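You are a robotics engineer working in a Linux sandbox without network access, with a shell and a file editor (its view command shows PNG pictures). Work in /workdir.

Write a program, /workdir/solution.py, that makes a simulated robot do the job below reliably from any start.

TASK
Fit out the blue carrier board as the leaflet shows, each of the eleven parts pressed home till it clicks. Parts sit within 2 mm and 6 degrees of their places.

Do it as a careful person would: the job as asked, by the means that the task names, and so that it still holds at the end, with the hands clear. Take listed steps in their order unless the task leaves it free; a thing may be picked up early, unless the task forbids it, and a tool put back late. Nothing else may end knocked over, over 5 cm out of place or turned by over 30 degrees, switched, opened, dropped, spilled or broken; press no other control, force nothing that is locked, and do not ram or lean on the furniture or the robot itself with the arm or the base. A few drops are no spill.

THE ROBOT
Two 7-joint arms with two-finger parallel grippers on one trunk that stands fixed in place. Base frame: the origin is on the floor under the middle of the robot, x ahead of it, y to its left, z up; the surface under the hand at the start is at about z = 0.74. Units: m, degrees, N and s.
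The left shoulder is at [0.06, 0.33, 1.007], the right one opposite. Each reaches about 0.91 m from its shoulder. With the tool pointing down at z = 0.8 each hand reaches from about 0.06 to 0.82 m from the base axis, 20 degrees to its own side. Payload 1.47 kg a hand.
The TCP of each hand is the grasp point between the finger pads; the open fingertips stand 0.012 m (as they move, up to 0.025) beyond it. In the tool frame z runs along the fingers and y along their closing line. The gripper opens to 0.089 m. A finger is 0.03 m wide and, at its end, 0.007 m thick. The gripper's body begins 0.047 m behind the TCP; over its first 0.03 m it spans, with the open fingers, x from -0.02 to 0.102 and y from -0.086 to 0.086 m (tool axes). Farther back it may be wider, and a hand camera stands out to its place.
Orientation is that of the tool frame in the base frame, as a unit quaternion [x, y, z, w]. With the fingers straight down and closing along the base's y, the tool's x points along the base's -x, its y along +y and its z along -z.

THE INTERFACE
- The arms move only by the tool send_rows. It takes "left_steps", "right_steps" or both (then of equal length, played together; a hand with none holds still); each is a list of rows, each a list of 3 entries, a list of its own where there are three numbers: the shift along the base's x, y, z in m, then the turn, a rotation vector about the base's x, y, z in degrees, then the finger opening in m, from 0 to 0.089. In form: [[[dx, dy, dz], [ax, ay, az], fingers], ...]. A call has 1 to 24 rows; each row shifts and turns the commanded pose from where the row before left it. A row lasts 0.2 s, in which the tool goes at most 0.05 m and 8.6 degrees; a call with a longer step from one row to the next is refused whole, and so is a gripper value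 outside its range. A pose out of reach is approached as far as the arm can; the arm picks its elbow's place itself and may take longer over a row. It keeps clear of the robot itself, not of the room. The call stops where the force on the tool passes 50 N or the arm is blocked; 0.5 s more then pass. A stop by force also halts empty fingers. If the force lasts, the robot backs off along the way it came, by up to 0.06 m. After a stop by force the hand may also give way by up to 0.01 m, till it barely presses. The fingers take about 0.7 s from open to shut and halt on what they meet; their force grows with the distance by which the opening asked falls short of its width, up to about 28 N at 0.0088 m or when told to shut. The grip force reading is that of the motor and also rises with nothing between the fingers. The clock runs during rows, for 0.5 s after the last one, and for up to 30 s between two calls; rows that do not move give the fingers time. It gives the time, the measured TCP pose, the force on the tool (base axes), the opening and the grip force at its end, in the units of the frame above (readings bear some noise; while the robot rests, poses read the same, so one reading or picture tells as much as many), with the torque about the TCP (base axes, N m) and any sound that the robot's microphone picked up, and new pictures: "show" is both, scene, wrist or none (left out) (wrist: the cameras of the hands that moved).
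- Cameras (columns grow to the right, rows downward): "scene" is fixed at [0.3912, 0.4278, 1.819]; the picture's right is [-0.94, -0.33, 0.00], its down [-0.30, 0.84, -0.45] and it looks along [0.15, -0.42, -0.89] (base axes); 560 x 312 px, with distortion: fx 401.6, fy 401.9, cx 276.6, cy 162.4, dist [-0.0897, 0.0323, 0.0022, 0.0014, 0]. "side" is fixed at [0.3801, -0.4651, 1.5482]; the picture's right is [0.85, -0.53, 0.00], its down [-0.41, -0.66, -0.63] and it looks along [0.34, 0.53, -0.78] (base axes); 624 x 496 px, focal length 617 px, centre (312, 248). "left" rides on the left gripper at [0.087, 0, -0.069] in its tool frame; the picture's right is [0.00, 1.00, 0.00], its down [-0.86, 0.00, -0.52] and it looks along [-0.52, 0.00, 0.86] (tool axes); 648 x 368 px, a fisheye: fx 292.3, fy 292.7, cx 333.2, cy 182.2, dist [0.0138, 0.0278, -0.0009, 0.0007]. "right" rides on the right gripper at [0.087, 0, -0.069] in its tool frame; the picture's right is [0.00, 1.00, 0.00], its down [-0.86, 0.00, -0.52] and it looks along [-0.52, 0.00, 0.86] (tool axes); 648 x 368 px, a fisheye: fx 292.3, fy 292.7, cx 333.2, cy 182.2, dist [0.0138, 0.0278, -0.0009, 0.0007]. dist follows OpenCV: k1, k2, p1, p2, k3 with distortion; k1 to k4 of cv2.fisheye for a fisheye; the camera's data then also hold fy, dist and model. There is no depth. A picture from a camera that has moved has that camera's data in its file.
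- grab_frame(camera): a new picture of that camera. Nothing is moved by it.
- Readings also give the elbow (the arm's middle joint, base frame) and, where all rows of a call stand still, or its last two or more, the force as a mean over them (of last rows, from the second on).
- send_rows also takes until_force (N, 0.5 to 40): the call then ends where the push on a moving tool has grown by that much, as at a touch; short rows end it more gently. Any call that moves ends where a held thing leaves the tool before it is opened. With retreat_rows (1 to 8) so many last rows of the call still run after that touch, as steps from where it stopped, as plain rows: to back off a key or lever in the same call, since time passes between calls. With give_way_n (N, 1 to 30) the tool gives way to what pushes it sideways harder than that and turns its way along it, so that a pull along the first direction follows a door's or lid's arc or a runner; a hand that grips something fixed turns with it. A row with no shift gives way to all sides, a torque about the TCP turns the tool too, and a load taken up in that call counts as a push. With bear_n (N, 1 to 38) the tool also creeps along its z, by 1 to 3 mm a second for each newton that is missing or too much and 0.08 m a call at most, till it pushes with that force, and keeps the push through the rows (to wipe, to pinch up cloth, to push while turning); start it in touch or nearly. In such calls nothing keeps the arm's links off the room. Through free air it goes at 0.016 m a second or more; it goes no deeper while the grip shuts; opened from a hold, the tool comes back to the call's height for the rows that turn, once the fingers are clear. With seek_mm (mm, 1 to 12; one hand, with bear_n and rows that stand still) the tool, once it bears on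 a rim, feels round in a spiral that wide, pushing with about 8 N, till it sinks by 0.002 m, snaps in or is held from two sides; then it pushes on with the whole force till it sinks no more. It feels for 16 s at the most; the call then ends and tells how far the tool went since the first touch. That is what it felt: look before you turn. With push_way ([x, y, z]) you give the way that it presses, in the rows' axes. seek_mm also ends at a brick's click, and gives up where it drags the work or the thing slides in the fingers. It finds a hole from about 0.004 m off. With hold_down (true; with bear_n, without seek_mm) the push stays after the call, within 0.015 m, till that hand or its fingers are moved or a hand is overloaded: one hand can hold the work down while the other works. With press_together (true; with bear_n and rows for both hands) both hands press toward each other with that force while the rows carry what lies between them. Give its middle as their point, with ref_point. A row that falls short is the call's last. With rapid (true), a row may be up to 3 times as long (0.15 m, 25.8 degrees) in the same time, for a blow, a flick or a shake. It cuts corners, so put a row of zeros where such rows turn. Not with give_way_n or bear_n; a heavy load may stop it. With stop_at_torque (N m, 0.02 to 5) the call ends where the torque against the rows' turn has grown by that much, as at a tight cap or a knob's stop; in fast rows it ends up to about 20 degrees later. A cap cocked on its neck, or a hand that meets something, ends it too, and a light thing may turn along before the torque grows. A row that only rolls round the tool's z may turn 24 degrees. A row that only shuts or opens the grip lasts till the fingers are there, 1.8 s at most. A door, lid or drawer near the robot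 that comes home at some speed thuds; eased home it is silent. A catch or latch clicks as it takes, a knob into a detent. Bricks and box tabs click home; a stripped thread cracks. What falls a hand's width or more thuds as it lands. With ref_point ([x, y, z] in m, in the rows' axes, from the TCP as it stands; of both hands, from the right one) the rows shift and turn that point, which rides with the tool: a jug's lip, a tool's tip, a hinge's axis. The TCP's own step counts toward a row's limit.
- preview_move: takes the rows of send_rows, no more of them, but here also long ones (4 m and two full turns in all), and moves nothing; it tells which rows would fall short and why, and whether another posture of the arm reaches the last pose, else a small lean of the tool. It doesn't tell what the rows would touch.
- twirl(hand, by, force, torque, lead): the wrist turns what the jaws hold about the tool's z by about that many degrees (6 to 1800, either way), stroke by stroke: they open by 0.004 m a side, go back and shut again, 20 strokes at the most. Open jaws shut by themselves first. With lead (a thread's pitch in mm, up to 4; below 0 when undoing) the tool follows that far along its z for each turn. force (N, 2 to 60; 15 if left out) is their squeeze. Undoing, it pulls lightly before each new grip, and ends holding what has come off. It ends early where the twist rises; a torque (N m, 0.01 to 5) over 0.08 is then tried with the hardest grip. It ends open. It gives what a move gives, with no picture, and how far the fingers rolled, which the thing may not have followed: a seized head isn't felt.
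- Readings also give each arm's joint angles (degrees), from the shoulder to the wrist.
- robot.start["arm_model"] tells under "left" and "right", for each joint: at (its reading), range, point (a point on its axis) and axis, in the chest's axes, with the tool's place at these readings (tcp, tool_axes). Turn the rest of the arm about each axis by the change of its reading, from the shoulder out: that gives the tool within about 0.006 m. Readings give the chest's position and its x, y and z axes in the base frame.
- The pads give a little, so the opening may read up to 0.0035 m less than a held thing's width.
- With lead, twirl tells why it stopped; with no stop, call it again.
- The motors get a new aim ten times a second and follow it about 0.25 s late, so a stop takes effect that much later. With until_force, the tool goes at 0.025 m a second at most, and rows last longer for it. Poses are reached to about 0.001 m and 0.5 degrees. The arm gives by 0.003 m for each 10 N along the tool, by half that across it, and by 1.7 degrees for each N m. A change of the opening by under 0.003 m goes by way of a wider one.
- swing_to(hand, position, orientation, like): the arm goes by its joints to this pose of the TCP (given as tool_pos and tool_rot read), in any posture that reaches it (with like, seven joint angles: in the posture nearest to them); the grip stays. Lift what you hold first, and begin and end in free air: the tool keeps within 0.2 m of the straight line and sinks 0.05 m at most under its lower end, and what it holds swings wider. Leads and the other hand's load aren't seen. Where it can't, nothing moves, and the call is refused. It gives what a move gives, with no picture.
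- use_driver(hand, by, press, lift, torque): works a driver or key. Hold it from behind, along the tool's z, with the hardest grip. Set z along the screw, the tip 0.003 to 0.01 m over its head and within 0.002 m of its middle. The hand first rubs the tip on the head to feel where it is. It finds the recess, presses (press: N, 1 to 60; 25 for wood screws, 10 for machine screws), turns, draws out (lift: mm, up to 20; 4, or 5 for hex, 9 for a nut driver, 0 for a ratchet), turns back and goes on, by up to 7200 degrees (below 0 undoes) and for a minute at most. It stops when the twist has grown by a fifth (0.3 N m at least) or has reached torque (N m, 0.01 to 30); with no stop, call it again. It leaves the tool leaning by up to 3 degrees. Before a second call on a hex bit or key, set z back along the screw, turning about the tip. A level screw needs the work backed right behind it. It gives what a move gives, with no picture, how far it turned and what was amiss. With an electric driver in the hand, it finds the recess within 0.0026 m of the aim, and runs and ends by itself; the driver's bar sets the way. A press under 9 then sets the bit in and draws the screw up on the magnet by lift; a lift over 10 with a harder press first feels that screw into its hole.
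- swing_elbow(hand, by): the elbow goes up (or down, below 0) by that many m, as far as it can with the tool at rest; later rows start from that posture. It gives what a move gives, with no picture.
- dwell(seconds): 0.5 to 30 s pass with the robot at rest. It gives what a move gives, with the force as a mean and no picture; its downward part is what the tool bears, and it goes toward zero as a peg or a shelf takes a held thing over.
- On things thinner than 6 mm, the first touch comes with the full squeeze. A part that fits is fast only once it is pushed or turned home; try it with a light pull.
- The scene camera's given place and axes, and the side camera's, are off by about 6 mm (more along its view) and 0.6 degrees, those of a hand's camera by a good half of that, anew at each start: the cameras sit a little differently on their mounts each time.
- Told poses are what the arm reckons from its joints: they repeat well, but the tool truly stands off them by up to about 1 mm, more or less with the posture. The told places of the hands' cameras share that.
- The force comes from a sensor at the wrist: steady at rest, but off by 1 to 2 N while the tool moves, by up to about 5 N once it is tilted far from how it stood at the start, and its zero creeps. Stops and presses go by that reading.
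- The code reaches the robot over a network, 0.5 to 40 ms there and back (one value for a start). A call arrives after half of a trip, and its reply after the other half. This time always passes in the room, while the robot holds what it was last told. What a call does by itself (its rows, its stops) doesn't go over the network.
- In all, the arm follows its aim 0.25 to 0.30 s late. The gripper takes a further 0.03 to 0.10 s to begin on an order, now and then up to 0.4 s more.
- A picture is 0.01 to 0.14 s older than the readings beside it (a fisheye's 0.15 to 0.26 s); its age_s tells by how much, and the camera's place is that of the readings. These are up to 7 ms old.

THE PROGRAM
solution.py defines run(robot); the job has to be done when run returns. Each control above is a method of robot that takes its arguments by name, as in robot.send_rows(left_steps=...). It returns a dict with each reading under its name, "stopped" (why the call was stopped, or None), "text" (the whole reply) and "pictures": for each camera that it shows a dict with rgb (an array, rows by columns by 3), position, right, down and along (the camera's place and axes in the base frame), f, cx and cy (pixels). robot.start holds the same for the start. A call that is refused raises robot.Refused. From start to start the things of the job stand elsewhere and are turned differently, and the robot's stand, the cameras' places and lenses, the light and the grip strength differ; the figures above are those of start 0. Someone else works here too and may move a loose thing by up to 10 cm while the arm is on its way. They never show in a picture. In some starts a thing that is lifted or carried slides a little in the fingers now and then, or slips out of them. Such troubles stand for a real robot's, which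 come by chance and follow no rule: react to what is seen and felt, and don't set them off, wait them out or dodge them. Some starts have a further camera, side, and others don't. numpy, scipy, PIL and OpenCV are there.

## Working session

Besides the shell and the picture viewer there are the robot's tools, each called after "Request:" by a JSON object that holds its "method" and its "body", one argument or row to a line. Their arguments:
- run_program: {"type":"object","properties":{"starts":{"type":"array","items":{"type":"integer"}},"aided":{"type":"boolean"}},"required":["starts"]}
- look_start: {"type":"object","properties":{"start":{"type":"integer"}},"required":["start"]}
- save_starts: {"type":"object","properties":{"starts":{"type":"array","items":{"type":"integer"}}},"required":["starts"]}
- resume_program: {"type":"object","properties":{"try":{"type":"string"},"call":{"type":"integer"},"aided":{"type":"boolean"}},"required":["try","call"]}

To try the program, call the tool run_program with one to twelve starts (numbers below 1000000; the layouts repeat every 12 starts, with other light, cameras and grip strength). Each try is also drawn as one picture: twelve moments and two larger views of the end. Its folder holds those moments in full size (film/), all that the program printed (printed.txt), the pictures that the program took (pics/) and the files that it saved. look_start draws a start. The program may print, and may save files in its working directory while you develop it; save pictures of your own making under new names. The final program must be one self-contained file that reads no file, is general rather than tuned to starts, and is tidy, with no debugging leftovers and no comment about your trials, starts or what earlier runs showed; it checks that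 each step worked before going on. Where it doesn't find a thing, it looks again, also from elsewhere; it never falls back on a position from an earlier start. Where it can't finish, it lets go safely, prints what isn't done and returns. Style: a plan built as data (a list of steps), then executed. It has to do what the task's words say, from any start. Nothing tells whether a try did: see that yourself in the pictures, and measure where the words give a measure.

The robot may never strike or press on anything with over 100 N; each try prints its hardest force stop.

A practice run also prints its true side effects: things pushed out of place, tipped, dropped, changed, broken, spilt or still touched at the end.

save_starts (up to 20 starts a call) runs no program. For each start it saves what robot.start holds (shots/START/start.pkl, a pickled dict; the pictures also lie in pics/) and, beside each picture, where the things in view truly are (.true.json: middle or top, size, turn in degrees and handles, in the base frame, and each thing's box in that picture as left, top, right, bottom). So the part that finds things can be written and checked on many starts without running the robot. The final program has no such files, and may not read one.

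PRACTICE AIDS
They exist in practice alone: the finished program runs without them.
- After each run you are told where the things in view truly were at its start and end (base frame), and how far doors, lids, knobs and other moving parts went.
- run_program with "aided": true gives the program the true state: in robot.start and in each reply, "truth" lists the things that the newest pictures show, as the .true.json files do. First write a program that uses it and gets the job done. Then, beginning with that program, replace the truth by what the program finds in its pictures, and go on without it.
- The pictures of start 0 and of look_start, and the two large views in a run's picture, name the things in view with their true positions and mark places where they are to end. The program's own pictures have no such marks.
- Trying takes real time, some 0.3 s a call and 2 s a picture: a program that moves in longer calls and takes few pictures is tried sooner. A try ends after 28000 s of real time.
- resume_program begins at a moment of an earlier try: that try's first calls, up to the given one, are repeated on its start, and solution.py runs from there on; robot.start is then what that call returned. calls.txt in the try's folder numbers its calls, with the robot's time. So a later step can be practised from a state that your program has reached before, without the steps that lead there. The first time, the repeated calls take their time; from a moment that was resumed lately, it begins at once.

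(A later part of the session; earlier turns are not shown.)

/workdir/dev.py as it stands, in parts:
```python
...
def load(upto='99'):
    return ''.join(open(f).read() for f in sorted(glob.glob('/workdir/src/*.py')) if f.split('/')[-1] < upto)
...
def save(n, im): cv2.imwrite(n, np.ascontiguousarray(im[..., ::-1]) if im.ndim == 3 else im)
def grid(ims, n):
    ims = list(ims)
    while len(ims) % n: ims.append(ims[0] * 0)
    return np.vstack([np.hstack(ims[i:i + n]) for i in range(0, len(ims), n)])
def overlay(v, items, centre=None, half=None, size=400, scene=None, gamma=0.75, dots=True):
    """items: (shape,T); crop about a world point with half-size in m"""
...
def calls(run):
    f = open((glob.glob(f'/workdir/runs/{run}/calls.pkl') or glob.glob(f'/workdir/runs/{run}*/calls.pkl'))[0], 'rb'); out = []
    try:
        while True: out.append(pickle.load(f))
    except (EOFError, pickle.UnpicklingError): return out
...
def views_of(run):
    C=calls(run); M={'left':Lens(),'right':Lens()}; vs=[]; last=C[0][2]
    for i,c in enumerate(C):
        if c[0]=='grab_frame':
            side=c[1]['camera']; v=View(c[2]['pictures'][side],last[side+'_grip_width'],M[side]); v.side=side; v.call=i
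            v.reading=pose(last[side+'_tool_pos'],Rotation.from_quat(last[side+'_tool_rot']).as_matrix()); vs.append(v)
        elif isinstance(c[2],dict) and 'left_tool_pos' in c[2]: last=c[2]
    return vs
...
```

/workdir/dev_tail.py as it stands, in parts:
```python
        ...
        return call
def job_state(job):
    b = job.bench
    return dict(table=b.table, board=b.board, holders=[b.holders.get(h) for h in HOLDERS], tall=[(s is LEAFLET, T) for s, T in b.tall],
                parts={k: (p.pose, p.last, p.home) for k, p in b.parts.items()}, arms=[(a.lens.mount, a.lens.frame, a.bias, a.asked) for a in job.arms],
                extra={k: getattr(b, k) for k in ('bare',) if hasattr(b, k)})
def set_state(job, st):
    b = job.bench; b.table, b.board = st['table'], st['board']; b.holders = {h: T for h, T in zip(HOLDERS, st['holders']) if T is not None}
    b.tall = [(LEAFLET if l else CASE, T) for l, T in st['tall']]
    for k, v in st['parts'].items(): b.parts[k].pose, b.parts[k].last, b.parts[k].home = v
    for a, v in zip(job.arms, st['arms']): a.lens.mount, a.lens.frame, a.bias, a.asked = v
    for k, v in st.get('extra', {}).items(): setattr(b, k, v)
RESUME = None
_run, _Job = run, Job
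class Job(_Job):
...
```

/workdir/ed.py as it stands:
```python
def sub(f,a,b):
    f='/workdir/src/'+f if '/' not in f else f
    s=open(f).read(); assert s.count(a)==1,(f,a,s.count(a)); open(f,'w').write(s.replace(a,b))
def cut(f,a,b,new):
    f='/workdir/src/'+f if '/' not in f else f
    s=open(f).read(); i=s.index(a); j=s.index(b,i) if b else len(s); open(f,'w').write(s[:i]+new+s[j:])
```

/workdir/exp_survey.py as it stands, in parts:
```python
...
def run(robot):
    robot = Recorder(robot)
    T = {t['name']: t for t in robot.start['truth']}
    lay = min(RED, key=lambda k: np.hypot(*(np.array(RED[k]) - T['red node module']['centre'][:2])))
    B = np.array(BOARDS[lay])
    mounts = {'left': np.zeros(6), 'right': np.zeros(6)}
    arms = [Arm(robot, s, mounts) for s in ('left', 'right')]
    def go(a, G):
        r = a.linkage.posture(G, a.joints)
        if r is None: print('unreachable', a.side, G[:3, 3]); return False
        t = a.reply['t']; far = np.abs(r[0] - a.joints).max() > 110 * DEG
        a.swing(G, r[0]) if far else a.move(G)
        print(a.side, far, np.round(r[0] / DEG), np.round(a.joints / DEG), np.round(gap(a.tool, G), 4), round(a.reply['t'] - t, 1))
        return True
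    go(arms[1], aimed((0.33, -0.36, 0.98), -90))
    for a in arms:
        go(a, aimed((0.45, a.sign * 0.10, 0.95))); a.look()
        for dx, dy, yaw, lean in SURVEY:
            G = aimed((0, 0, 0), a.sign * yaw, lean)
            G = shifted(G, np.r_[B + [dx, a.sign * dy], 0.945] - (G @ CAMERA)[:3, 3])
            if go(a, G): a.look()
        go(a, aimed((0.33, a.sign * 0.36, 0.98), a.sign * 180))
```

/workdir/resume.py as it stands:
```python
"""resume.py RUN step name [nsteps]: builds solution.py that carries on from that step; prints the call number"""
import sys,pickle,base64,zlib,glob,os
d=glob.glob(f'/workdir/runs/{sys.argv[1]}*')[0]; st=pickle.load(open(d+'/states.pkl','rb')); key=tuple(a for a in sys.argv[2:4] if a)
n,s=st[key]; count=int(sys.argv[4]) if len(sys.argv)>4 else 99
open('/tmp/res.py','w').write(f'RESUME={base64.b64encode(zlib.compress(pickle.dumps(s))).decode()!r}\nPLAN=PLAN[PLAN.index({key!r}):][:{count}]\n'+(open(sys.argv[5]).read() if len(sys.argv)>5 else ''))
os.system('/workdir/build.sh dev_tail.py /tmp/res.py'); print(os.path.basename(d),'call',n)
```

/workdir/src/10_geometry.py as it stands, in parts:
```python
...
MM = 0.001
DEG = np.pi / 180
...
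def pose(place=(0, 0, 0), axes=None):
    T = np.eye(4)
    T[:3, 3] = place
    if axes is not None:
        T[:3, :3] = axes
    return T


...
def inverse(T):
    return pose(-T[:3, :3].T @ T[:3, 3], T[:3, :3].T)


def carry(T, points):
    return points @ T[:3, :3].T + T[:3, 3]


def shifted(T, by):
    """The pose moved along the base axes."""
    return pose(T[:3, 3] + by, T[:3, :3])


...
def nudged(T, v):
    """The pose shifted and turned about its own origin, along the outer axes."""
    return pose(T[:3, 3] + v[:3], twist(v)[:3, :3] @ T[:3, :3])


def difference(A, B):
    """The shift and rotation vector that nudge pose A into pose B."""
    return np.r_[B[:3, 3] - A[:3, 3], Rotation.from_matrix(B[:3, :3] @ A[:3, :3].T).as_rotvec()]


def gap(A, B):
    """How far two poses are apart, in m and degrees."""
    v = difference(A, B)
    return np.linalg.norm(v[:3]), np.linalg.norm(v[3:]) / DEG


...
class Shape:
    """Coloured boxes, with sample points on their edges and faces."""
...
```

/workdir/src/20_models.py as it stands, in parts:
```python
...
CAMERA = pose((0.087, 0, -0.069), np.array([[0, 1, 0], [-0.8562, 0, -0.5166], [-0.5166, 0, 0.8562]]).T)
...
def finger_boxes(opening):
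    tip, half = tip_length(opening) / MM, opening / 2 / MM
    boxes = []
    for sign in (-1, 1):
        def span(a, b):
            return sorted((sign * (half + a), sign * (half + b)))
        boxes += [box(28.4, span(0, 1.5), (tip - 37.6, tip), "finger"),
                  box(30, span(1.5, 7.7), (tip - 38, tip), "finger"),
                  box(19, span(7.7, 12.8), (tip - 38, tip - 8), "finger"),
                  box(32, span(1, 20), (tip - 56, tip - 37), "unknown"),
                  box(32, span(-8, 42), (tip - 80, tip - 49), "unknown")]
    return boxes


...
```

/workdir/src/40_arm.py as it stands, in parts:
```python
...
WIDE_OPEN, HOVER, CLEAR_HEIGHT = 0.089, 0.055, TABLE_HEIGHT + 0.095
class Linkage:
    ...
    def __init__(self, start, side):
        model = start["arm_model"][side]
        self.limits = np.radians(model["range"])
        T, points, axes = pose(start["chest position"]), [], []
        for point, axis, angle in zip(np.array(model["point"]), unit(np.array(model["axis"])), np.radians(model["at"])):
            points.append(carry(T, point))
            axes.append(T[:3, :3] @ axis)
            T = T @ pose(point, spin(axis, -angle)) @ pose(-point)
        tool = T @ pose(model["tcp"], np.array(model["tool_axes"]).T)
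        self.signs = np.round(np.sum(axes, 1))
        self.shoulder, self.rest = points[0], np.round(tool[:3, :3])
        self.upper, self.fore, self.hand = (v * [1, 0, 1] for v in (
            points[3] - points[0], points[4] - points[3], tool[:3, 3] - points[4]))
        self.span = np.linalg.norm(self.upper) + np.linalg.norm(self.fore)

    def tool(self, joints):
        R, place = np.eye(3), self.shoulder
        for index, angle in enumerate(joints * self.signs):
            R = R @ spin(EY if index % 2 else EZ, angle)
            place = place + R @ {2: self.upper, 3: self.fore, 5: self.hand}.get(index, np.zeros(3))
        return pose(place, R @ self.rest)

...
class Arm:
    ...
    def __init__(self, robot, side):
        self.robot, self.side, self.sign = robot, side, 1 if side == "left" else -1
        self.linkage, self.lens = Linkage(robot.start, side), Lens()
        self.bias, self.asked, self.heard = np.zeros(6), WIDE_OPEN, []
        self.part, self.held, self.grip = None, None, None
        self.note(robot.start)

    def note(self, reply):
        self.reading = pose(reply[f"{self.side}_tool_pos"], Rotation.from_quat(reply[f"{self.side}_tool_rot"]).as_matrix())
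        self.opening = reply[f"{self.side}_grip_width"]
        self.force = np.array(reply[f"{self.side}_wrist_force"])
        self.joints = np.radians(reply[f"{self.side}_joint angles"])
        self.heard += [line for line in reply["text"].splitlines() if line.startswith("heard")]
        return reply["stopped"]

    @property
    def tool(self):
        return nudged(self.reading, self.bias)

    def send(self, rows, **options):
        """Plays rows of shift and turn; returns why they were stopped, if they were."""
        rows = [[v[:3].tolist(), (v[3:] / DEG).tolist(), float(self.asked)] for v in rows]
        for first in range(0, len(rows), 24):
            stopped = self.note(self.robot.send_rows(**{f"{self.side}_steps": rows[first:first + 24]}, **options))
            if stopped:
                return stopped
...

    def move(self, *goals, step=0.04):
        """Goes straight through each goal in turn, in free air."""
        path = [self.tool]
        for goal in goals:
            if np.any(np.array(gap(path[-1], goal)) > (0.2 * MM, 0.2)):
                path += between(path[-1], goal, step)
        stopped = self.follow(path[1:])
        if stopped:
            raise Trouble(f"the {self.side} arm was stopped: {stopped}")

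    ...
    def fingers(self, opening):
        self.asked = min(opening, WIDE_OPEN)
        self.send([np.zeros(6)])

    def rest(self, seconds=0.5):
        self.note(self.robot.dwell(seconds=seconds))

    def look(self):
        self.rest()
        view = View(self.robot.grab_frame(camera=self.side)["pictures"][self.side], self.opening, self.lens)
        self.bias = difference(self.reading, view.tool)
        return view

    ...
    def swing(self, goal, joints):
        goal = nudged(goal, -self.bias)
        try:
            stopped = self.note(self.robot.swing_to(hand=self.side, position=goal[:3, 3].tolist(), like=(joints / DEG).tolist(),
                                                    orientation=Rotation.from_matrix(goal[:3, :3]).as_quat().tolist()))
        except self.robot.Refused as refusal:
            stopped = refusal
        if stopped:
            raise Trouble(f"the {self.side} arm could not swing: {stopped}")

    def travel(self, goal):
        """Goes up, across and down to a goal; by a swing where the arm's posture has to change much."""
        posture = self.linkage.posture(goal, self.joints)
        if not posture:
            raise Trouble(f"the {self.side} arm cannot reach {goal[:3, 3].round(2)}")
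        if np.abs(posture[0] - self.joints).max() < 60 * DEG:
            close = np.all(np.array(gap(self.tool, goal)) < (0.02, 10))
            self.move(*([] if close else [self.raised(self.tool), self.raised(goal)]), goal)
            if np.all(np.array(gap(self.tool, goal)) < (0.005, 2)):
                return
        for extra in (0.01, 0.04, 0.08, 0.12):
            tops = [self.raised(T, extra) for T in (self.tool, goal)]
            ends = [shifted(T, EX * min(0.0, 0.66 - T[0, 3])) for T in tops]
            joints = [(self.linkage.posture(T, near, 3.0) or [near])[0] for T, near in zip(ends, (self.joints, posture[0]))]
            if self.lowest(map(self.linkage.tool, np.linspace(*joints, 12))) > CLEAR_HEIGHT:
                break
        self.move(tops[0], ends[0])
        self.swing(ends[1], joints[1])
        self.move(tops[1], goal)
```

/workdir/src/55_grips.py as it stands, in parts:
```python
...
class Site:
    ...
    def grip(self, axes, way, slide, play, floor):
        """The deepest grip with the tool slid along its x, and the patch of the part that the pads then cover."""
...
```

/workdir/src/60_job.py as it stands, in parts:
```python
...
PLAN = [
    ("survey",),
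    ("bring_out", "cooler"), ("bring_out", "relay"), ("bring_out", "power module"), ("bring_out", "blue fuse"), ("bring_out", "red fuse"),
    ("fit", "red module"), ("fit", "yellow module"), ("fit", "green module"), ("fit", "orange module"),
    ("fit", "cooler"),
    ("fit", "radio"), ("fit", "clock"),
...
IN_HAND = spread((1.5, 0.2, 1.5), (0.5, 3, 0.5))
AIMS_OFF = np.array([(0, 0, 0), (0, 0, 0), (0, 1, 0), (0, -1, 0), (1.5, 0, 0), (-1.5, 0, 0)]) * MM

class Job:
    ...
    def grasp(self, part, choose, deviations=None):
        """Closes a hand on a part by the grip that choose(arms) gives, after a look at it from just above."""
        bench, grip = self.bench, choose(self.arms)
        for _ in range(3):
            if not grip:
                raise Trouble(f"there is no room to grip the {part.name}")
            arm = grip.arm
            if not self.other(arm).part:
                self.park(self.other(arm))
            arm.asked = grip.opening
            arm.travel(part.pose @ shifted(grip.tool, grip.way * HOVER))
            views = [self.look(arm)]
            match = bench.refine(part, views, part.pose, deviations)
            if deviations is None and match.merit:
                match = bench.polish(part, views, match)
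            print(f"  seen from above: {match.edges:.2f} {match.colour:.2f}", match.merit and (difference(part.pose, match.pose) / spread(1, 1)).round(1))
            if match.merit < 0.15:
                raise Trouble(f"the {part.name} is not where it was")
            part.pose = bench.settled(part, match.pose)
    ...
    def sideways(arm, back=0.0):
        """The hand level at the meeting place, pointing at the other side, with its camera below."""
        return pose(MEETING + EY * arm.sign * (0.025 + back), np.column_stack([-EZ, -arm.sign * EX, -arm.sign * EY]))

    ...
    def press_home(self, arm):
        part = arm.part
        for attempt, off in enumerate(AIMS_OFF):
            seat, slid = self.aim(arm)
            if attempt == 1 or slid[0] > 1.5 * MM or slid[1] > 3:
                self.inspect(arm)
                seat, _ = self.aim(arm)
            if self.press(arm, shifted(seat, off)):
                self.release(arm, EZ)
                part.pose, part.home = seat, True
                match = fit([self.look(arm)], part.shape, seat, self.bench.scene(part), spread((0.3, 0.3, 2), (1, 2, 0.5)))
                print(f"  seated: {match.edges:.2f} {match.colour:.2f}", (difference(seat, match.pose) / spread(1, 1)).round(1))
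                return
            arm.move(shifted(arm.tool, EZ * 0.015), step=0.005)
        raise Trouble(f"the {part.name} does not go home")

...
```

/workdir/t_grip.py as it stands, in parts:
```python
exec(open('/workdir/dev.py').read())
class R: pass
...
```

```bash
cd /workdir && sed -i 's/np.column_stack(\[-EZ, -arm.sign \* EX, -arm.sign \* EY\])/np.column_stack([-EZ, arm.sign * EX, -arm.sign * EY])/' src/60_job.py && cat > replay.py <<'EOF'
"""replay(run,key): runs the current src against recorded replies from that step on; collects every fit"""
exec(open('/workdir/dev.py').read())
_t=open('/workdir/dev_tail.py').read(); exec(_t[_t.index('def job_state'):_t.index('RESUME = None')])
class End(Exception): pass
class Replayer:
    class Refused(Exception): pass
    def __init__(s,C,n):
        s.C=[c for c in C if isinstance(c[2],dict)]; s.n=n; s.start=dict(C[0][2]); s.start.update({k:v for k,v in next(c[2] for c in s.C[n::-1] if 'left_tool_pos' in c[2]).items() if k!='arm_model'})
    def __getattr__(s,name):
        def call(**kw):
            s.n+=1
            if s.n>=len(s.C) or s.C[s.n][0]!=name: raise End(f'call {s.n}: {name}')
            return s.C[s.n][2]
        return call
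FITS=[]; _fit=fit
def fit(views,shape,T,scene,*a,**k):
    m=_fit(views,shape,T,scene,*a,**k); FITS.append(dict(views=views,shape=shape,T=T,scene=scene,m=m,by=sys._getframe(1).f_code.co_name,n=ROB.n)); return m
def replay(run,*key,steps=1):
    global ROB
    C=calls(run); n,st=pickle.load(open(glob.glob(f'/workdir/runs/{run}*/states.pkl')[0],'rb'))[key]
    ROB=Replayer(C,n); job=Job(ROB); set_state(job,st)
    try:
        for step,*what in PLAN[PLAN.index(key):][:steps]: print(step,*what); getattr(job,step)(*what)
    except (End,Trouble) as e: print('end',e)
    return job
def show(f,half=0.05,size=420,which=('T','m')):
    v=f['views'][0]; c=carry(f['T'],f['shape'].middle)
    return [overlay(v,[(f['shape'],f['m'].pose if w=='m' else f['T'])],c,half,size,scene=v.scene+f['scene'],dots=w!='raw') for w in which]
EOF
cat > /tmp/a.py <<'EOF'
exec(open('/workdir/replay.py').read())
job=replay('013','fit','red module')
f=[f for f in FITS if f['by']=='aim'][1]
save('v/a.png',grid(show(f,0.055,560,('raw','T','m')),3))
EOF
python3 /tmp/a.py
```

```text
fit red module
  seen from above: 0.77 0.87 [-0.2 -0.2  0.   0.4 -0.1  0.2]
  left grip press_home 0.4 [ 0.5 -0.1  0.2  0.1  0.1  0.2]
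  width 8.0 8.4 [ 0.   0.  -0.2]
  aim: board 0.61 [-0.1  0.1 -0.  -0.  -0.  -0. ] part 0.44 0.34 [ 0.1  0.1  2.8 -0.1  2.8 -0.3]
end call 71: swing_to
```

View /workdir/v/a.png

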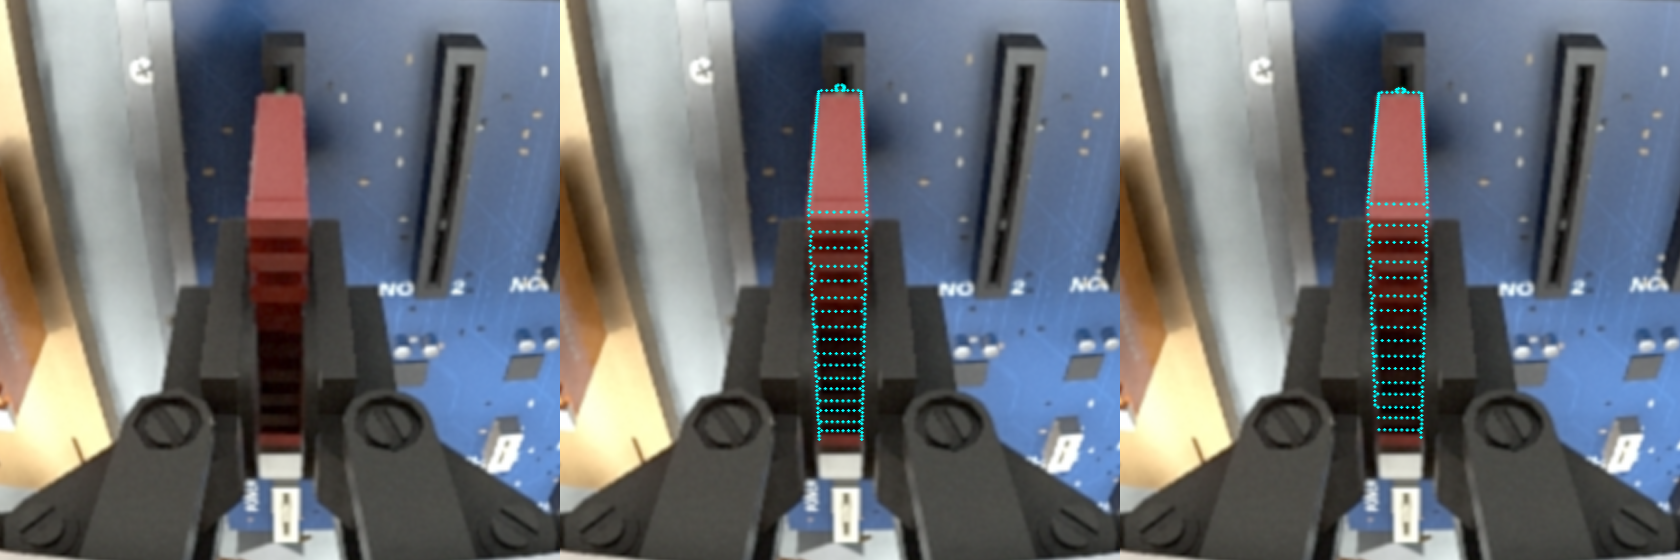

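```bash
cd /workdir && cat > /tmp/a.py <<'EOF'
exec(open('/workdir/replay.py').read())
job=replay('013','fit','red module')
C=calls('013')
for i,c in enumerate(C):
    t=[t for t in c[2].get('truth',[]) if t['name']=='red node module']
    if i>54: print(i,c[0],c[2].get('t'),c[2].get('left_tool_pos'),c[2].get('left_grip_width'),t and (t[0]['centre'],t[0].get('size'),t[0]['yaw']))
for f in FITS:
    if f['by']=='aim' or f is FITS[0]:
        v=f['views'][0]; print(f['by'],v.tool[:3,3],(v.told@inverse(CAMERA))[:3,3],carry(f['T'],f['shape'].middle),carry(f['m'].pose,f['shape'].middle))
print(job.arms[0].lens)
f=[f for f in FITS if f['by']=='aim'][1]; v=f['views'][0]
g=FITS[0]
save('v/a.png',grid([overlay(v,[(Shape(finger_boxes(v.opening),1),v.tool)],v.tool[:3,3],0.05,560,scene=[])]+show(g,0.05,560,('raw','m')),3))
EOF
python3 /tmp/a.py
```

```text
fit red module
  seen from above: 0.77 0.87 [-0.2 -0.2  0.   0.4 -0.1  0.2]
  left grip press_home 0.4 [ 0.5 -0.1  0.2  0.1  0.1  0.2]
  width 8.0 8.4 [ 0.   0.  -0.2]
  aim: board 0.61 [-0.1  0.1 -0.  -0.  -0.  -0. ] part 0.44 0.34 [ 0.1  0.1  2.8 -0.1  2.8 -0.3]
end call 71: swing_to
55 grab_frame None None None ([0.717, 0.103, 0.77], [0.008, 0.066, 0.047], -90.0)
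56 send_rows 97.9 [0.3309, 0.3601, 0.9805] 0.0888 ([0.717, 0.103, 0.77], [0.008, 0.066, 0.047], -90.0)
57 swing_to 101.5 [0.66, 0.1058, 0.8577] 0.0888 ([0.717, 0.103, 0.77], [0.008, 0.066, 0.047], -90.0)
58 send_rows 102.6 [0.7171, 0.1051, 0.8496] 0.0216 ([0.717, 0.103, 0.77], [0.008, 0.066, 0.047], -90.0)
59 dwell 103.6 [0.717, 0.105, 0.85] 0.0216 ([0.717, 0.103, 0.77], [0.008, 0.066, 0.047], -90.0)
60 grab_frame None None None ([0.717, 0.103, 0.77], [0.008, 0.066, 0.047], -90.0)
61 send_rows 105.6 [0.7166, 0.1036, 0.8336] 0.0216 ([0.717, 0.103, 0.77], [0.008, 0.066, 0.047], -90.0)
62 send_rows 107.3 [0.718, 0.1033, 0.8082] 0.0216 ([0.717, 0.103, 0.77], [0.008, 0.066, 0.047], -90.0)
63 send_rows 109.3 [0.7175, 0.1037, 0.7939] 0.0216 ([0.717, 0.103, 0.77], [0.008, 0.066, 0.047], -90.0)
64 send_rows 110.2 [0.7164, 0.1035, 0.7936] 0.0084 ([0.716, 0.103, 0.771], [0.008, 0.066, 0.047], -90.0)
65 send_rows 111.4 [0.7166, 0.1039, 0.8055] 0.0084 ([0.716, 0.104, 0.783], [0.008, 0.066, 0.047], -90.0)
66 send_rows 112.3 [0.7169, 0.1037, 0.8452] 0.0084 ([0.717, 0.104, 0.822], [0.008, 0.066, 0.047], -90.0)
67 send_rows 114.0 [0.6568, 0.0211, 0.8264] 0.0084 ([0.657, 0.021, 0.804], [0.008, 0.066, 0.047], -90.0)
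68 dwell 115.1 [0.657, 0.0214, 0.8269] 0.0084 ([0.657, 0.021, 0.804], [0.008, 0.066, 0.047], -90.0)
69 grab_frame None None None ([0.657, 0.021, 0.804], [0.008, 0.066, 0.047], -90.0)
70 send_rows 117.7 [0.4002, -0.0014, 0.9468] 0.0084 ([0.4, -0.002, 0.924], [0.008, 0.066, 0.047], -90.0)
refine [0.7166 0.1053 0.8512] [0.7164 0.1044 0.8504] [0.7168 0.1045 0.7699] [0.7166 0.1041 0.77  ]
aim [0.6566 0.0222 0.8275] [0.6563 0.0214 0.8269] [ 0.5872 -0.0388  0.7546] [ 0.5871 -0.0387  0.7546]
aim [0.6566 0.0222 0.8275] [0.6563 0.0214 0.8269] [0.6573 0.0222 0.8027] [0.6582 0.0223 0.8055]
Lens(mount=array([ 0.0012,  0.0034, -0.0017,  0.0029, -0.0042,  0.0025]), frame=array([[ 1.    , -0.0007, -0.0003,  0.0006],
       [ 0.0007,  1.    , -0.0016,  0.0017],
       [ 0.0003,  0.0016,  1.    ,  0.0004],
       [ 0.    ,  0.    ,  0.    ,  1.    ]]))
```

View /workdir/v/a.png

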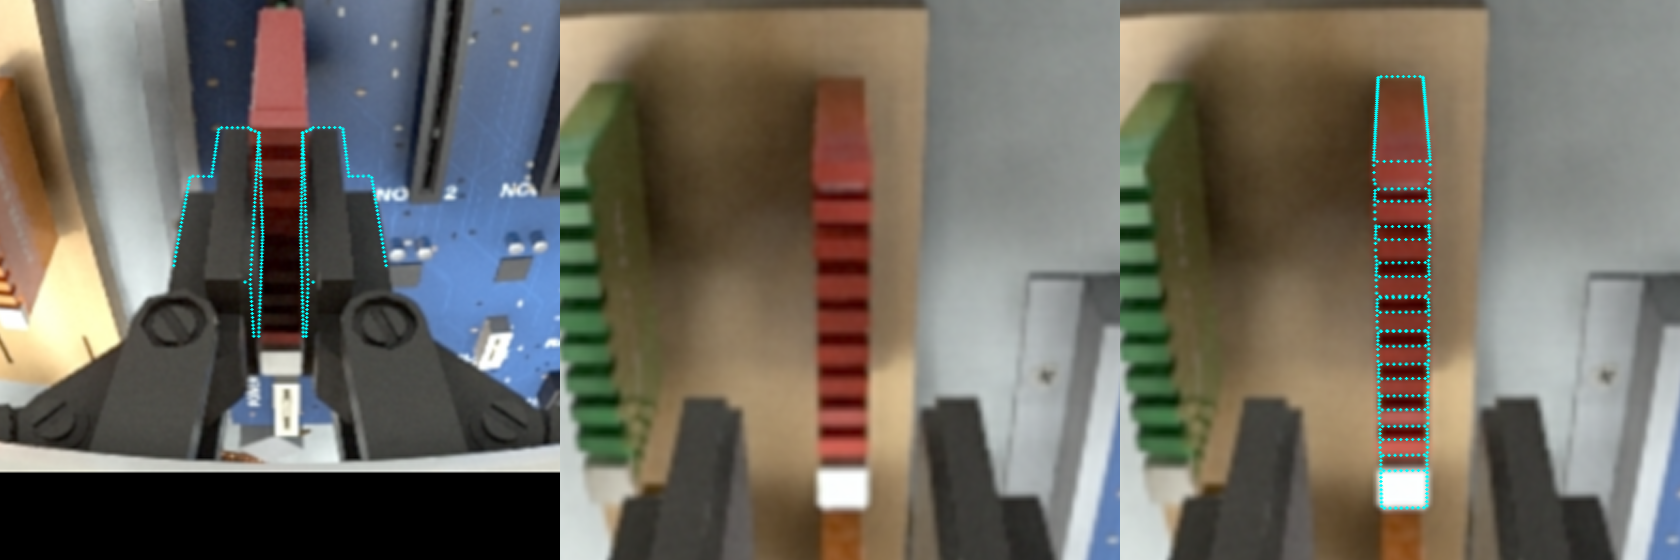

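```bash
cd /workdir && cat > t_cmd.py <<'EOF'
exec(open('/workdir/dev.py').read())
C=calls(sys.argv[1]); side=sys.argv[2]; a,b=int(sys.argv[3]),int(sys.argv[4]); last=None; cmd=None
for i,c in enumerate(C):
    if not isinstance(c[2],dict) or side+'_tool_pos' not in c[2]: continue
    p=np.array(c[2][side+'_tool_pos'])*1e3
    rows=c[1].get(side+'_steps'); s=np.sum([r[0] for r in rows],0)*1e3 if rows else np.zeros(3)
    if c[0]=='swing_to' and c[1]['hand']==side: cmd=np.array(c[1]['position'])*1e3
    elif cmd is not None: cmd=cmd+s
    if a<=i<=b and (rows or c[0]!='send_rows'): print(i,c[0],len(rows or []),{k:v for k,v in c[1].items() if 'steps' not in k and k not in('position','like','orientation')},'sum',s.round(1),'read',p.round(1),'read-(last+sum)',(p-last-s).round(1),'read-cmd',(p-cmd).round(1),np.round(c[2][side+'_wrist_force'],1),'STOP' if c[2]['stopped'] else '')
    last=p
EOF
python3 t_cmd.py 013 left 8 70
```

```text
8 dwell 0 {'seconds': 0.5} sum [0. 0. 0.] read [586.9  20.7 876. ] read-(last+sum) [-0.1 -0.1  0. ] read-cmd [-0.  -0.5  0.4] [-0.2 -0.1  0. ] 
10 send_rows 4 {} sum [-132.6   69.8   -0.3] read [453.8  90.9 875.1] read-(last+sum) [-0.5  0.4 -0.6] read-cmd [-0.5 -0.1 -0.2] [-0.1 -0.2  0.2] 
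11 dwell 0 {'seconds': 0.5} sum [0. 0. 0.] read [454.1  90.7 874.8] read-(last+sum) [ 0.3 -0.2 -0.3] read-cmd [-0.2 -0.3 -0.5] [-0.2 -0.3  0.1] 
13 swing_to 0 {'hand': 'left'} sum [0. 0. 0.] read [660.  101.4 883.1] read-(last+sum) [205.9  10.7   8.3] read-cmd [ 0.3  0.6 -0.4] [ 0.  -0.1  0. ] 
14 send_rows 2 {} sum [59.9 -0.6  0.4] read [719.4 100.6 884.4] read-(last+sum) [-0.5 -0.2  0.9] read-cmd [-0.2  0.3  0.5] [ 0.  -0.3  0.5] 
15 dwell 0 {'seconds': 0.5} sum [0. 0. 0.] read [719.6 100.5 883.5] read-(last+sum) [ 0.2 -0.1 -0.9] read-cmd [ 0.   0.2 -0.4] [ 0.1 -0.3  0.1] 
17 send_rows 2 {} sum [-59.7   0.    0. ] read [659.7 100.4 883.5] read-(last+sum) [-0.2 -0.1  0. ] read-cmd [-0.2  0.1 -0.4] [ 0.3  0.3 -0.7] 
18 swing_to 0 {'hand': 'left'} sum [0. 0. 0.] read [567.3  77.8 876. ] read-(last+sum) [-92.4 -22.6  -7.5] read-cmd [-0.1  0.2  0.4] [ 0.4 -0.2  0. ] 
19 send_rows 1 {} sum [ 0.1 -0.2 -0.4] read [567.3  77.  874.7] read-(last+sum) [-0.1 -0.6 -0.9] read-cmd [-0.2 -0.4 -0.5] [ 0.   0.2 -0.1] 
20 dwell 0 {'seconds': 0.5} sum [0. 0. 0.] read [567.5  77.  874.8] read-(last+sum) [0.2 0.  0.1] read-cmd [-0.  -0.4 -0.4] [ 0.1 -0.2 -0.1] 
22 swing_to 0 {'hand': 'left'} sum [0. 0. 0.] read [660.3  21.  861.7] read-(last+sum) [ 92.8 -56.  -13.1] read-cmd [-0.   0.5  0.2] [ 0.  -0.1  0.2] 
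23 send_rows 2 {} sum [  9.3  -0.5 -11.5] read [669.3  19.6 850. ] read-(last+sum) [-0.3 -0.9 -0.2] read-cmd [-0.3 -0.4  0.1] [ 0.1 -0.5 -0.3] 
24 dwell 0 {'seconds': 0.5} sum [0. 0. 0.] read [669.3  19.7 850.4] read-(last+sum) [0.  0.1 0.4] read-cmd [-0.3 -0.3  0.5] [-0.1  0.   0.1] 
26 send_rows 2 {} sum [-8.8  0.  11.5] read [661.   19.9 862.4] read-(last+sum) [0.5 0.2 0.5] read-cmd [ 0.1 -0.1  1. ] [ 0.1 -0.1 -0.1] 
27 swing_to 0 {'hand': 'left'} sum [0. 0. 0.] read [518.   64.2 876.2] read-(last+sum) [-143.    44.3   13.8] read-cmd [0. 0. 0.] [0.2 0.2 0.4] 
28 send_rows 1 {} sum [-0. -0. -0.] read [517.9  64.3 876. ] read-(last+sum) [-0.1  0.1 -0.2] read-cmd [-0.1  0.2 -0.1] [ 0.   0.1 -0.1] 
29 dwell 0 {'seconds': 0.5} sum [0. 0. 0.] read [517.9  64.3 876. ] read-(last+sum) [0. 0. 0.] read-cmd [-0.1  0.2 -0.1] [ 0.1  0.2 -0.1] 
31 send_rows 10 {} sum [-187.8  296.4  104.1] read [331.3 360.1 980.1] read-(last+sum) [ 1.2 -0.6  0. ] read-cmd [ 1.1 -0.4 -0.1] [ 0.   0.  -0.1] 
33 dwell 0 {'seconds': 0.5} sum [0. 0. 0.] read [330.8 360.1 980.7] read-(last+sum) [0. 0. 0.] read-cmd [ 0.6 -0.4  0.5] [ 0.   0.1 -0.2] 
36 dwell 0 {'seconds': 0.5} sum [0. 0. 0.] read [330.9 360.1 980.6] read-(last+sum) [0. 0. 0.] read-cmd [ 0.7 -0.4  0.4] [ 0.1 -0.1  0. ] 
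38 swing_to 0 {'hand': 'right'} sum [0. 0. 0.] read [331.1 359.9 980.5] read-(last+sum) [ 0.2 -0.2 -0.1] read-cmd [ 0.9 -0.6  0.3] [-0.2 -0.3  0.1] 
40 dwell 0 {'seconds': 0.5} sum [0. 0. 0.] read [330.9 360.1 980.6] read-(last+sum) [0. 0. 0.] read-cmd [ 0.7 -0.4  0.4] [-0.1 -0.2  0. ] 
43 swing_to 0 {'hand': 'right'} sum [0. 0. 0.] read [330.9 360.1 980.6] read-(last+sum) [0. 0. 0.] read-cmd [ 0.7 -0.4  0.4] [-0.3 -0.2  0. ] 
45 dwell 0 {'seconds': 0.5} sum [0. 0. 0.] read [330.9 360.1 980.6] read-(last+sum) [0. 0. 0.] read-cmd [ 0.7 -0.4  0.4] [ 0.  -0.2  0. ] 
47 swing_to 0 {'hand': 'right'} sum [0. 0. 0.] read [330.9 360.1 980.6] read-(last+sum) [0. 0. 0.] read-cmd [ 0.7 -0.4  0.4] [ 0.2 -0.2 -0.3] 
49 dwell 0 {'seconds': 0.5} sum [0. 0. 0.] read [330.9 360.1 980.6] read-(last+sum) [0. 0. 0.] read-cmd [ 0.7 -0.4  0.4] [ 0.1 -0.1 -0.1] 
52 swing_to 0 {'hand': 'right'} sum [0. 0. 0.] read [331.  360.1 980.5] read-(last+sum) [ 0.1  0.  -0.1] read-cmd [ 0.8 -0.4  0.3] [ 0.1  0.  -0.2] 
54 dwell 0 {'seconds': 0.5} sum [0. 0. 0.] read [330.9 360.1 980.6] read-(last+sum) [0. 0. 0.] read-cmd [ 0.7 -0.4  0.4] [-0.1 -0.2  0. ] 
57 swing_to 0 {'hand': 'left'} sum [0. 0. 0.] read [660.  105.8 857.7] read-(last+sum) [ 329.1 -254.3 -122.8] read-cmd [-0.1  0.6  0.3] [ 0.1 -0.1  0. ] 
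58 send_rows 3 {} sum [56.9 -0.6 -7.8] read [717.1 105.1 849.6] read-(last+sum) [ 0.2 -0.1 -0.3] read-cmd [0.1 0.5 0. ] [ 0.4  0.1 -0.3] 
59 dwell 0 {'seconds': 0.5} sum [0. 0. 0.] read [717. 105. 850.] read-(last+sum) [-0.1 -0.1  0.4] read-cmd [-0.   0.4  0.4] [0.1 0.  0.1] 
61 send_rows 2 {} sum [ -0.   -1.2 -16.3] read [716.6 103.6 833.6] read-(last+sum) [-0.4 -0.2 -0.1] read-cmd [-0.4  0.2  0.4] [ 0.2  0.2 -0.3] 
62 send_rows 6 {'until_force': 3.5} sum [  0.4   0.2 -24.9] read [718.  103.3 808.2] read-(last+sum) [ 1.  -0.5 -0.5] read-cmd [ 0.7 -0.3 -0.1] [ 0.  -0.1  0. ] 
63 send_rows 7 {'until_force': 3.5} sum [ -1.    0.5 -14.5] read [717.5 103.7 793.9] read-(last+sum) [ 0.5 -0.1  0.2] read-cmd [ 1.2 -0.5  0.2] [ 0.  -0.1 -0.2] 
64 send_rows 1 {} sum [0. 0. 0.] read [716.4 103.5 793.6] read-(last+sum) [-1.1 -0.2 -0.3] read-cmd [ 0.1 -0.7 -0.1] [ 0.   0.  -0.2] 
65 send_rows 3 {} sum [-0. -0. 12.] read [716.6 103.9 805.5] read-(last+sum) [ 0.2  0.4 -0.1] read-cmd [ 0.3 -0.3 -0.2] [ 0.1  0.2 -0.4] 
66 send_rows 2 {} sum [-0. -0. 40.] read [716.9 103.7 845.2] read-(last+sum) [ 0.3 -0.2 -0.3] read-cmd [ 0.6 -0.5 -0.5] [ 0.3 -0.1 -0.6] 
67 send_rows 6 {} sum [-59.8 -82.7 -18.5] read [656.8  21.1 826.4] read-(last+sum) [-0.3  0.1 -0.3] read-cmd [ 0.3 -0.4 -0.8] [-0.2  0.4 -0.4] 
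68 dwell 0 {'seconds': 0.5} sum [0. 0. 0.] read [657.   21.4 826.9] read-(last+sum) [0.2 0.3 0.5] read-cmd [ 0.5 -0.1 -0.3] [-0.2  0.  -0.6] 
70 send_rows 9 {} sum [-257.   -22.2  118.8] read [400.2  -1.4 946.8] read-(last+sum) [ 0.2 -0.6  1.1] read-cmd [ 0.6 -0.7  0.7] [ 0.3  0.  -0.3] 
```

```bash
cd /workdir && python3 - <<'EOF'
exec(open('/workdir/ed.py').read())
sub('20_models.py','span(-8, 42)','span(max(-8, 6 - half), 42)')
sub('40_arm.py','self.bias, self.asked, self.heard = np.zeros(6), WIDE_OPEN, []','self.offsets, self.aim, self.asked, self.heard = [np.zeros(3)], pose(), WIDE_OPEN, []')
sub('40_arm.py','''        return reply["stopped"]
''','''        if reply["stopped"] or np.any(np.array(gap(self.aim, self.reading)) > (1.6 * MM, 1.0)):
            self.aim = self.reading
        return reply["stopped"]
''')
cut('40_arm.py','    @property\n    def tool(self):\n        return nudged(self.reading','    def move(self','''    def common(self, T):
        """A pose of the arm's own reckoning in the common frame."""
        return self.lens.frame @ shifted(T, np.mean(self.offsets[-12:], 0))

    def own(self, T):
        return shifted(inverse(self.lens.frame) @ T, -np.mean(self.offsets[-12:], 0))

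    @property
    def tool(self):
        return self.common(self.reading)

    def send(self, steps, **options):
        """Plays rows of shift and turn; returns why they were stopped, if they were."""
        for first in range(0, len(steps), 24):
            rows = []
            for v in steps[first:first + 24]:
                self.aim = nudged(self.aim, v)
                rows.append([v[:3].tolist(), (v[3:] / DEG).tolist(), float(self.asked)])
            stopped = self.note(self.robot.send_rows(**{f"{self.side}_steps": rows}, **options))
            if stopped:
                return stopped
        return None

    def follow(self, path, **options):
        path = [self.aim] + [self.own(T) for T in path]
        return self.send([difference(a, b) for a, b in zip(path, path[1:])], **options)

''')
sub('40_arm.py','''        self.bias = difference(self.reading, view.tool)
''','''        self.offsets.append((view.told @ inverse(CAMERA) - self.reading)[:3, 3])
''')
sub('40_arm.py','''        goal = nudged(goal, -self.bias)
''','''        self.aim = goal = self.own(goal)
''')
sub('40_arm.py','''            if np.any(np.array(gap(path[-1], goal)) > (0.2 * MM, 0.2)):''','''            if np.any(np.array(gap(path[-1], goal)) > (0.2 * MM, 0.2)) or goal is goals[-1] and len(path) == 1:''')
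sub('40_arm.py','''        self.move(tops[0], ends[0])
        self.swing(ends[1], joints[1])
        self.move(tops[1], goal)
''','''        if gap(self.tool, ends[0])[0] > 3 * MM:
            self.move(tops[0], ends[0])
        self.swing(ends[1], joints[1])
        if gap(ends[1], goal)[0] > 0.1 * MM:
            self.move(tops[1], goal)
''')
sub('40_arm.py',''' or goal is goals[-1] and len(path) == 1:''',''':''')
sub('60_job.py','''            arm.asked = grip.opening
            arm.travel(''','''            arm.asked = grip.opening
            arm.travel(''')
sub('40_arm.py','''    def look(self):
        self.rest()
''','''    def look(self):
        if self.part is None and abs(self.asked - self.opening) > 2 * MM:
            self.fingers(self.asked)
        self.rest()
''')
sub('/workdir/dev_tail.py','a.lens.frame, a.bias, a.asked) for','a.lens.frame, a.offsets, a.asked) for')
sub('/workdir/dev_tail.py','a.lens.frame, a.bias, a.asked = v','a.lens.frame, a.offsets, a.asked = v; a.offsets = list(np.reshape(a.offsets, (-1, 3))[:1] * 0) if np.ndim(a.offsets) == 1 else a.offsets')
sub('60_job.py','if attempt == 1 or slid','if attempt == 1 or ALWAYS and attempt == 0 or slid')
sub('60_job.py','AIMS_OFF =','ALWAYS = True\nAIMS_OFF =')
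EOF
python3 resume.py 013 fit "red module"
```

```text
1612 solution.py
013_start8 call 55
```

Request:
{"method": "resume_program", "body": {
  "try": "013_start8",
  "call": 55,
  "aided": true
}}

```text
start 8: the program ran to its end; ended at 798 s after 596 calls; force stops 0; side effects: cb relay is still touched; picture: runs/014_start8/film.png
truly, at the start (base frame, m): red node module middle [0.717, 0.103, 0.77], turned -90.0 degrees; yellow node module middle [0.622, 0.145, 0.77], turned -90.0 degrees; green node module middle [0.717, 0.145, 0.77], turned -90.0 degrees; orange node module middle [0.622, 0.103, 0.77], turned -90.0 degrees; clock card middle [0.637, -0.192, 0.765], turned -98.0 degrees; purple radio stick middle [0.631, -0.233, 0.767], turned -98.0 degrees; power module middle [0.416, 0.126, 0.746], turned -17.0 degrees; grey relay middle [0.437, 0.025, 0.748], turned 132.0 degrees; red fuse middle [0.411, -0.141, 0.743], turned 59.0 degrees; blue fuse middle [0.387, -0.084, 0.743], turned -14.0 degrees; copper chip cooler middle [0.383, 0.049, 0.749], turned -21.0 degrees; yellow deck middle [0.527, -0.33, 0.757], turned -93.0 degrees; card holder middle [0.594, -0.207, 0.747], turned -98.0 degrees; yellow patch lead middle [0.53, 0.233, 0.743]; red patch lead middle [0.529, 0.317, 0.743]; yellow patch plug middle [0.621, 0.254, 0.746], turned -90.0 degrees
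truly, at the end (base frame, m): red node module middle [0.657, 0.02, 0.787], turned -90.0 degrees; yellow node module middle [0.657, -0.02, 0.787], turned -90.0 degrees; green node module middle [0.657, -0.06, 0.786], turned -90.0 degrees; orange node module middle [0.657, -0.099, 0.787], turned -90.0 degrees; clock card middle [0.539, -0.06, 0.781], turned -90.0 degrees; purple radio stick middle [0.54, -0.1, 0.783], turned -90.0 degrees; power module middle [0.416, 0.126, 0.746], turned -17.0 degrees; grey relay middle [0.319, 0.353, 0.956], turned 23.0 degrees; red fuse middle [0.411, -0.141, 0.743], turned 59.0 degrees; blue fuse middle [0.387, -0.084, 0.743], turned -14.0 degrees; copper chip cooler middle [0.537, -0.014, 0.771], turned -90.0 degrees; yellow deck middle [0.527, -0.33, 0.757], turned -93.0 degrees; blue patch lead middle [0.529, 0.402, 0.743]; red patch lead middle [0.529, 0.317, 0.743]; green deck middle [0.527, -0.482, 0.757], turned -92.0 degrees; green patch lead middle [0.529, 0.488, 0.743]
] [] 7.3
     [-0.1 -0.2 20.3] [ 2.1 -0.3  5.   0.3 -0.2 -0.2] [] 7.3
     [-0.2 -0.6 24.8] [ 2.3 -0.2  5.   0.2 -0.1 -0.2] [] 7.3
     [-0.4 -0.7 27.3] [ 2.4 -0.3  4.8  0.3 -0.2 -0.2] [] 7.3
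     [ 0.4  0.4 30.8] [ 2.1 -0.6  4.6  0.6 -0.5 -0.1] [] 7.3
     [-2.1 -0.6 33.1] [ 1.6 -0.5  3.5  0.4 -0.2  0.1] [] 7.3
     [-1.3  0.3 34.1] [ 0.3 -0.4  1.7  0.1 -0.1 -0.1] [] 7.3
     [-1.7 -0.4 34.3] [-0.8 -0.5 -1.9  0.1  0.3 -0.3] [] 7.3
     [-0.5  1.6 34.2] [-1.8 -0.7 -3.6  0.2  0.  -0.3] [] 7.3
  aim: board 0.66 [-0.  -0.4  0.1  0.  -0.  -0.1] part 0.55 0.23 [-0.3 -0.1  0.3  0.1  0.3 -0.1]
  face on: fingers 0.57 [-0.2  1.1 -0.7 -0.  -0.   0. ] part 0.16 0.40 [-1.1  0.   2.   0.  -2.9  0. ]
  aim: board 0.67 [-0.  -0.4  0.1  0.  -0.  -0.1] part 0.53 0.22 [ 0.1 -0.1 -0.5  0.3  0.6 -0. ]
     [-0.2  0.1 -0.1] [-0.6 -0.2 -2.   0.1  0.2 -0. ] [] 7.3
     [0.6 1.  1.6] [-1.5 -0.3 -3.5  0.2  0.1 -0. ] [] 7.3
     [-0.5  1.4  5.3] [-1.8 -0.3 -3.8  0.3 -0.1 -0. ] [] 7.3
     [-1.4 -0.4  9.9] [-2.3  0.  -4.2  0.3 -0.3 -0. ] [] 7.3
     [-0.1  1.5  8. ] [-3.3  0.3 -7.1 -0.   0.2  0.1] [] 7.3
     [-0.1  1.2 10.6] [-3.4  0.3 -7.2 -0.   0.1  0.1] [] 7.3
     [-0.4  0.7 14.9] [-3.2  0.3 -7.4 -0.   0.4  0.1] [] 7.3
     [-0.6  0.6 18. ] [-3.3  0.2 -7.5  0.1  0.2  0.1] [] 7.3
     [-0.7 -0.9 22.5] [-3.4  0.3 -7.5  0.1  0.2  0.1] [] 7.3
     [ 1.1  0.9 24.1] [-3.1  0.1 -7.8  0.1  0.5  0.1] [] 7.3
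     [-0.1  0.  27.2] [-2.8  0.4 -9.   0.1  0.5  0.1] [] 7.3
     [ 1.3  0.6 29.3] [-3.   0.4 -9.8  0.2  0.2 -0. ] ['heard: snap'] 7.3
  seated: 0.64 0.36 [ 0.   0.2  1.1 -0.3  0.4  0.1]
fit relay
  [call 544 t 726 real 951]
  seen from above: 0.60 0.87 [-0.1  0.2 -0.5  3.1  2.8  0.1]
  left grip hand_over 1.6 [ 0.4  0.1  0.5 -0.1  0.1  0.2]
  width 22.6 22.7 [ 0.2 -0.5 -0.1]
  in the giving hand: 0.62 0.33 [-0.  -2.4  2.1  0.7 -0.   0. ]
  seen from above: 0.03 0.85 [-0.1 -0.4  0.   0.6 -0.2  0.3]
the relay is not where it was
  in the giving hand: 0.63 0.32 [-0.  -2.4  2.2  0.7 -0.   0. ]
  seen from above: 0.03 0.89 [-0.2 -1.2  0.   0.8 -0.1 -0.3]
the relay is not where it was
  in the giving hand: 0.63 0.32 [-0.  -2.5  2.3  0.6 -0.1  0.1]
  seen from above: 0.03 0.87 [-0.3 -0.5  0.1  0.2 -0.3 -0.3]
the relay is not where it was
  in the giving hand: 0.62 0.34 [-0.  -2.3  2.1  0.7 -0.1  0. ]
  seen from above: 0.02 0.83 [-0.1  0.3  0.1 -0.  -0.2  0.2]
the relay is not where it was
Not finished: the relay is not where it was. Still to fit: relay, power module, blue fuse, red fuse
```

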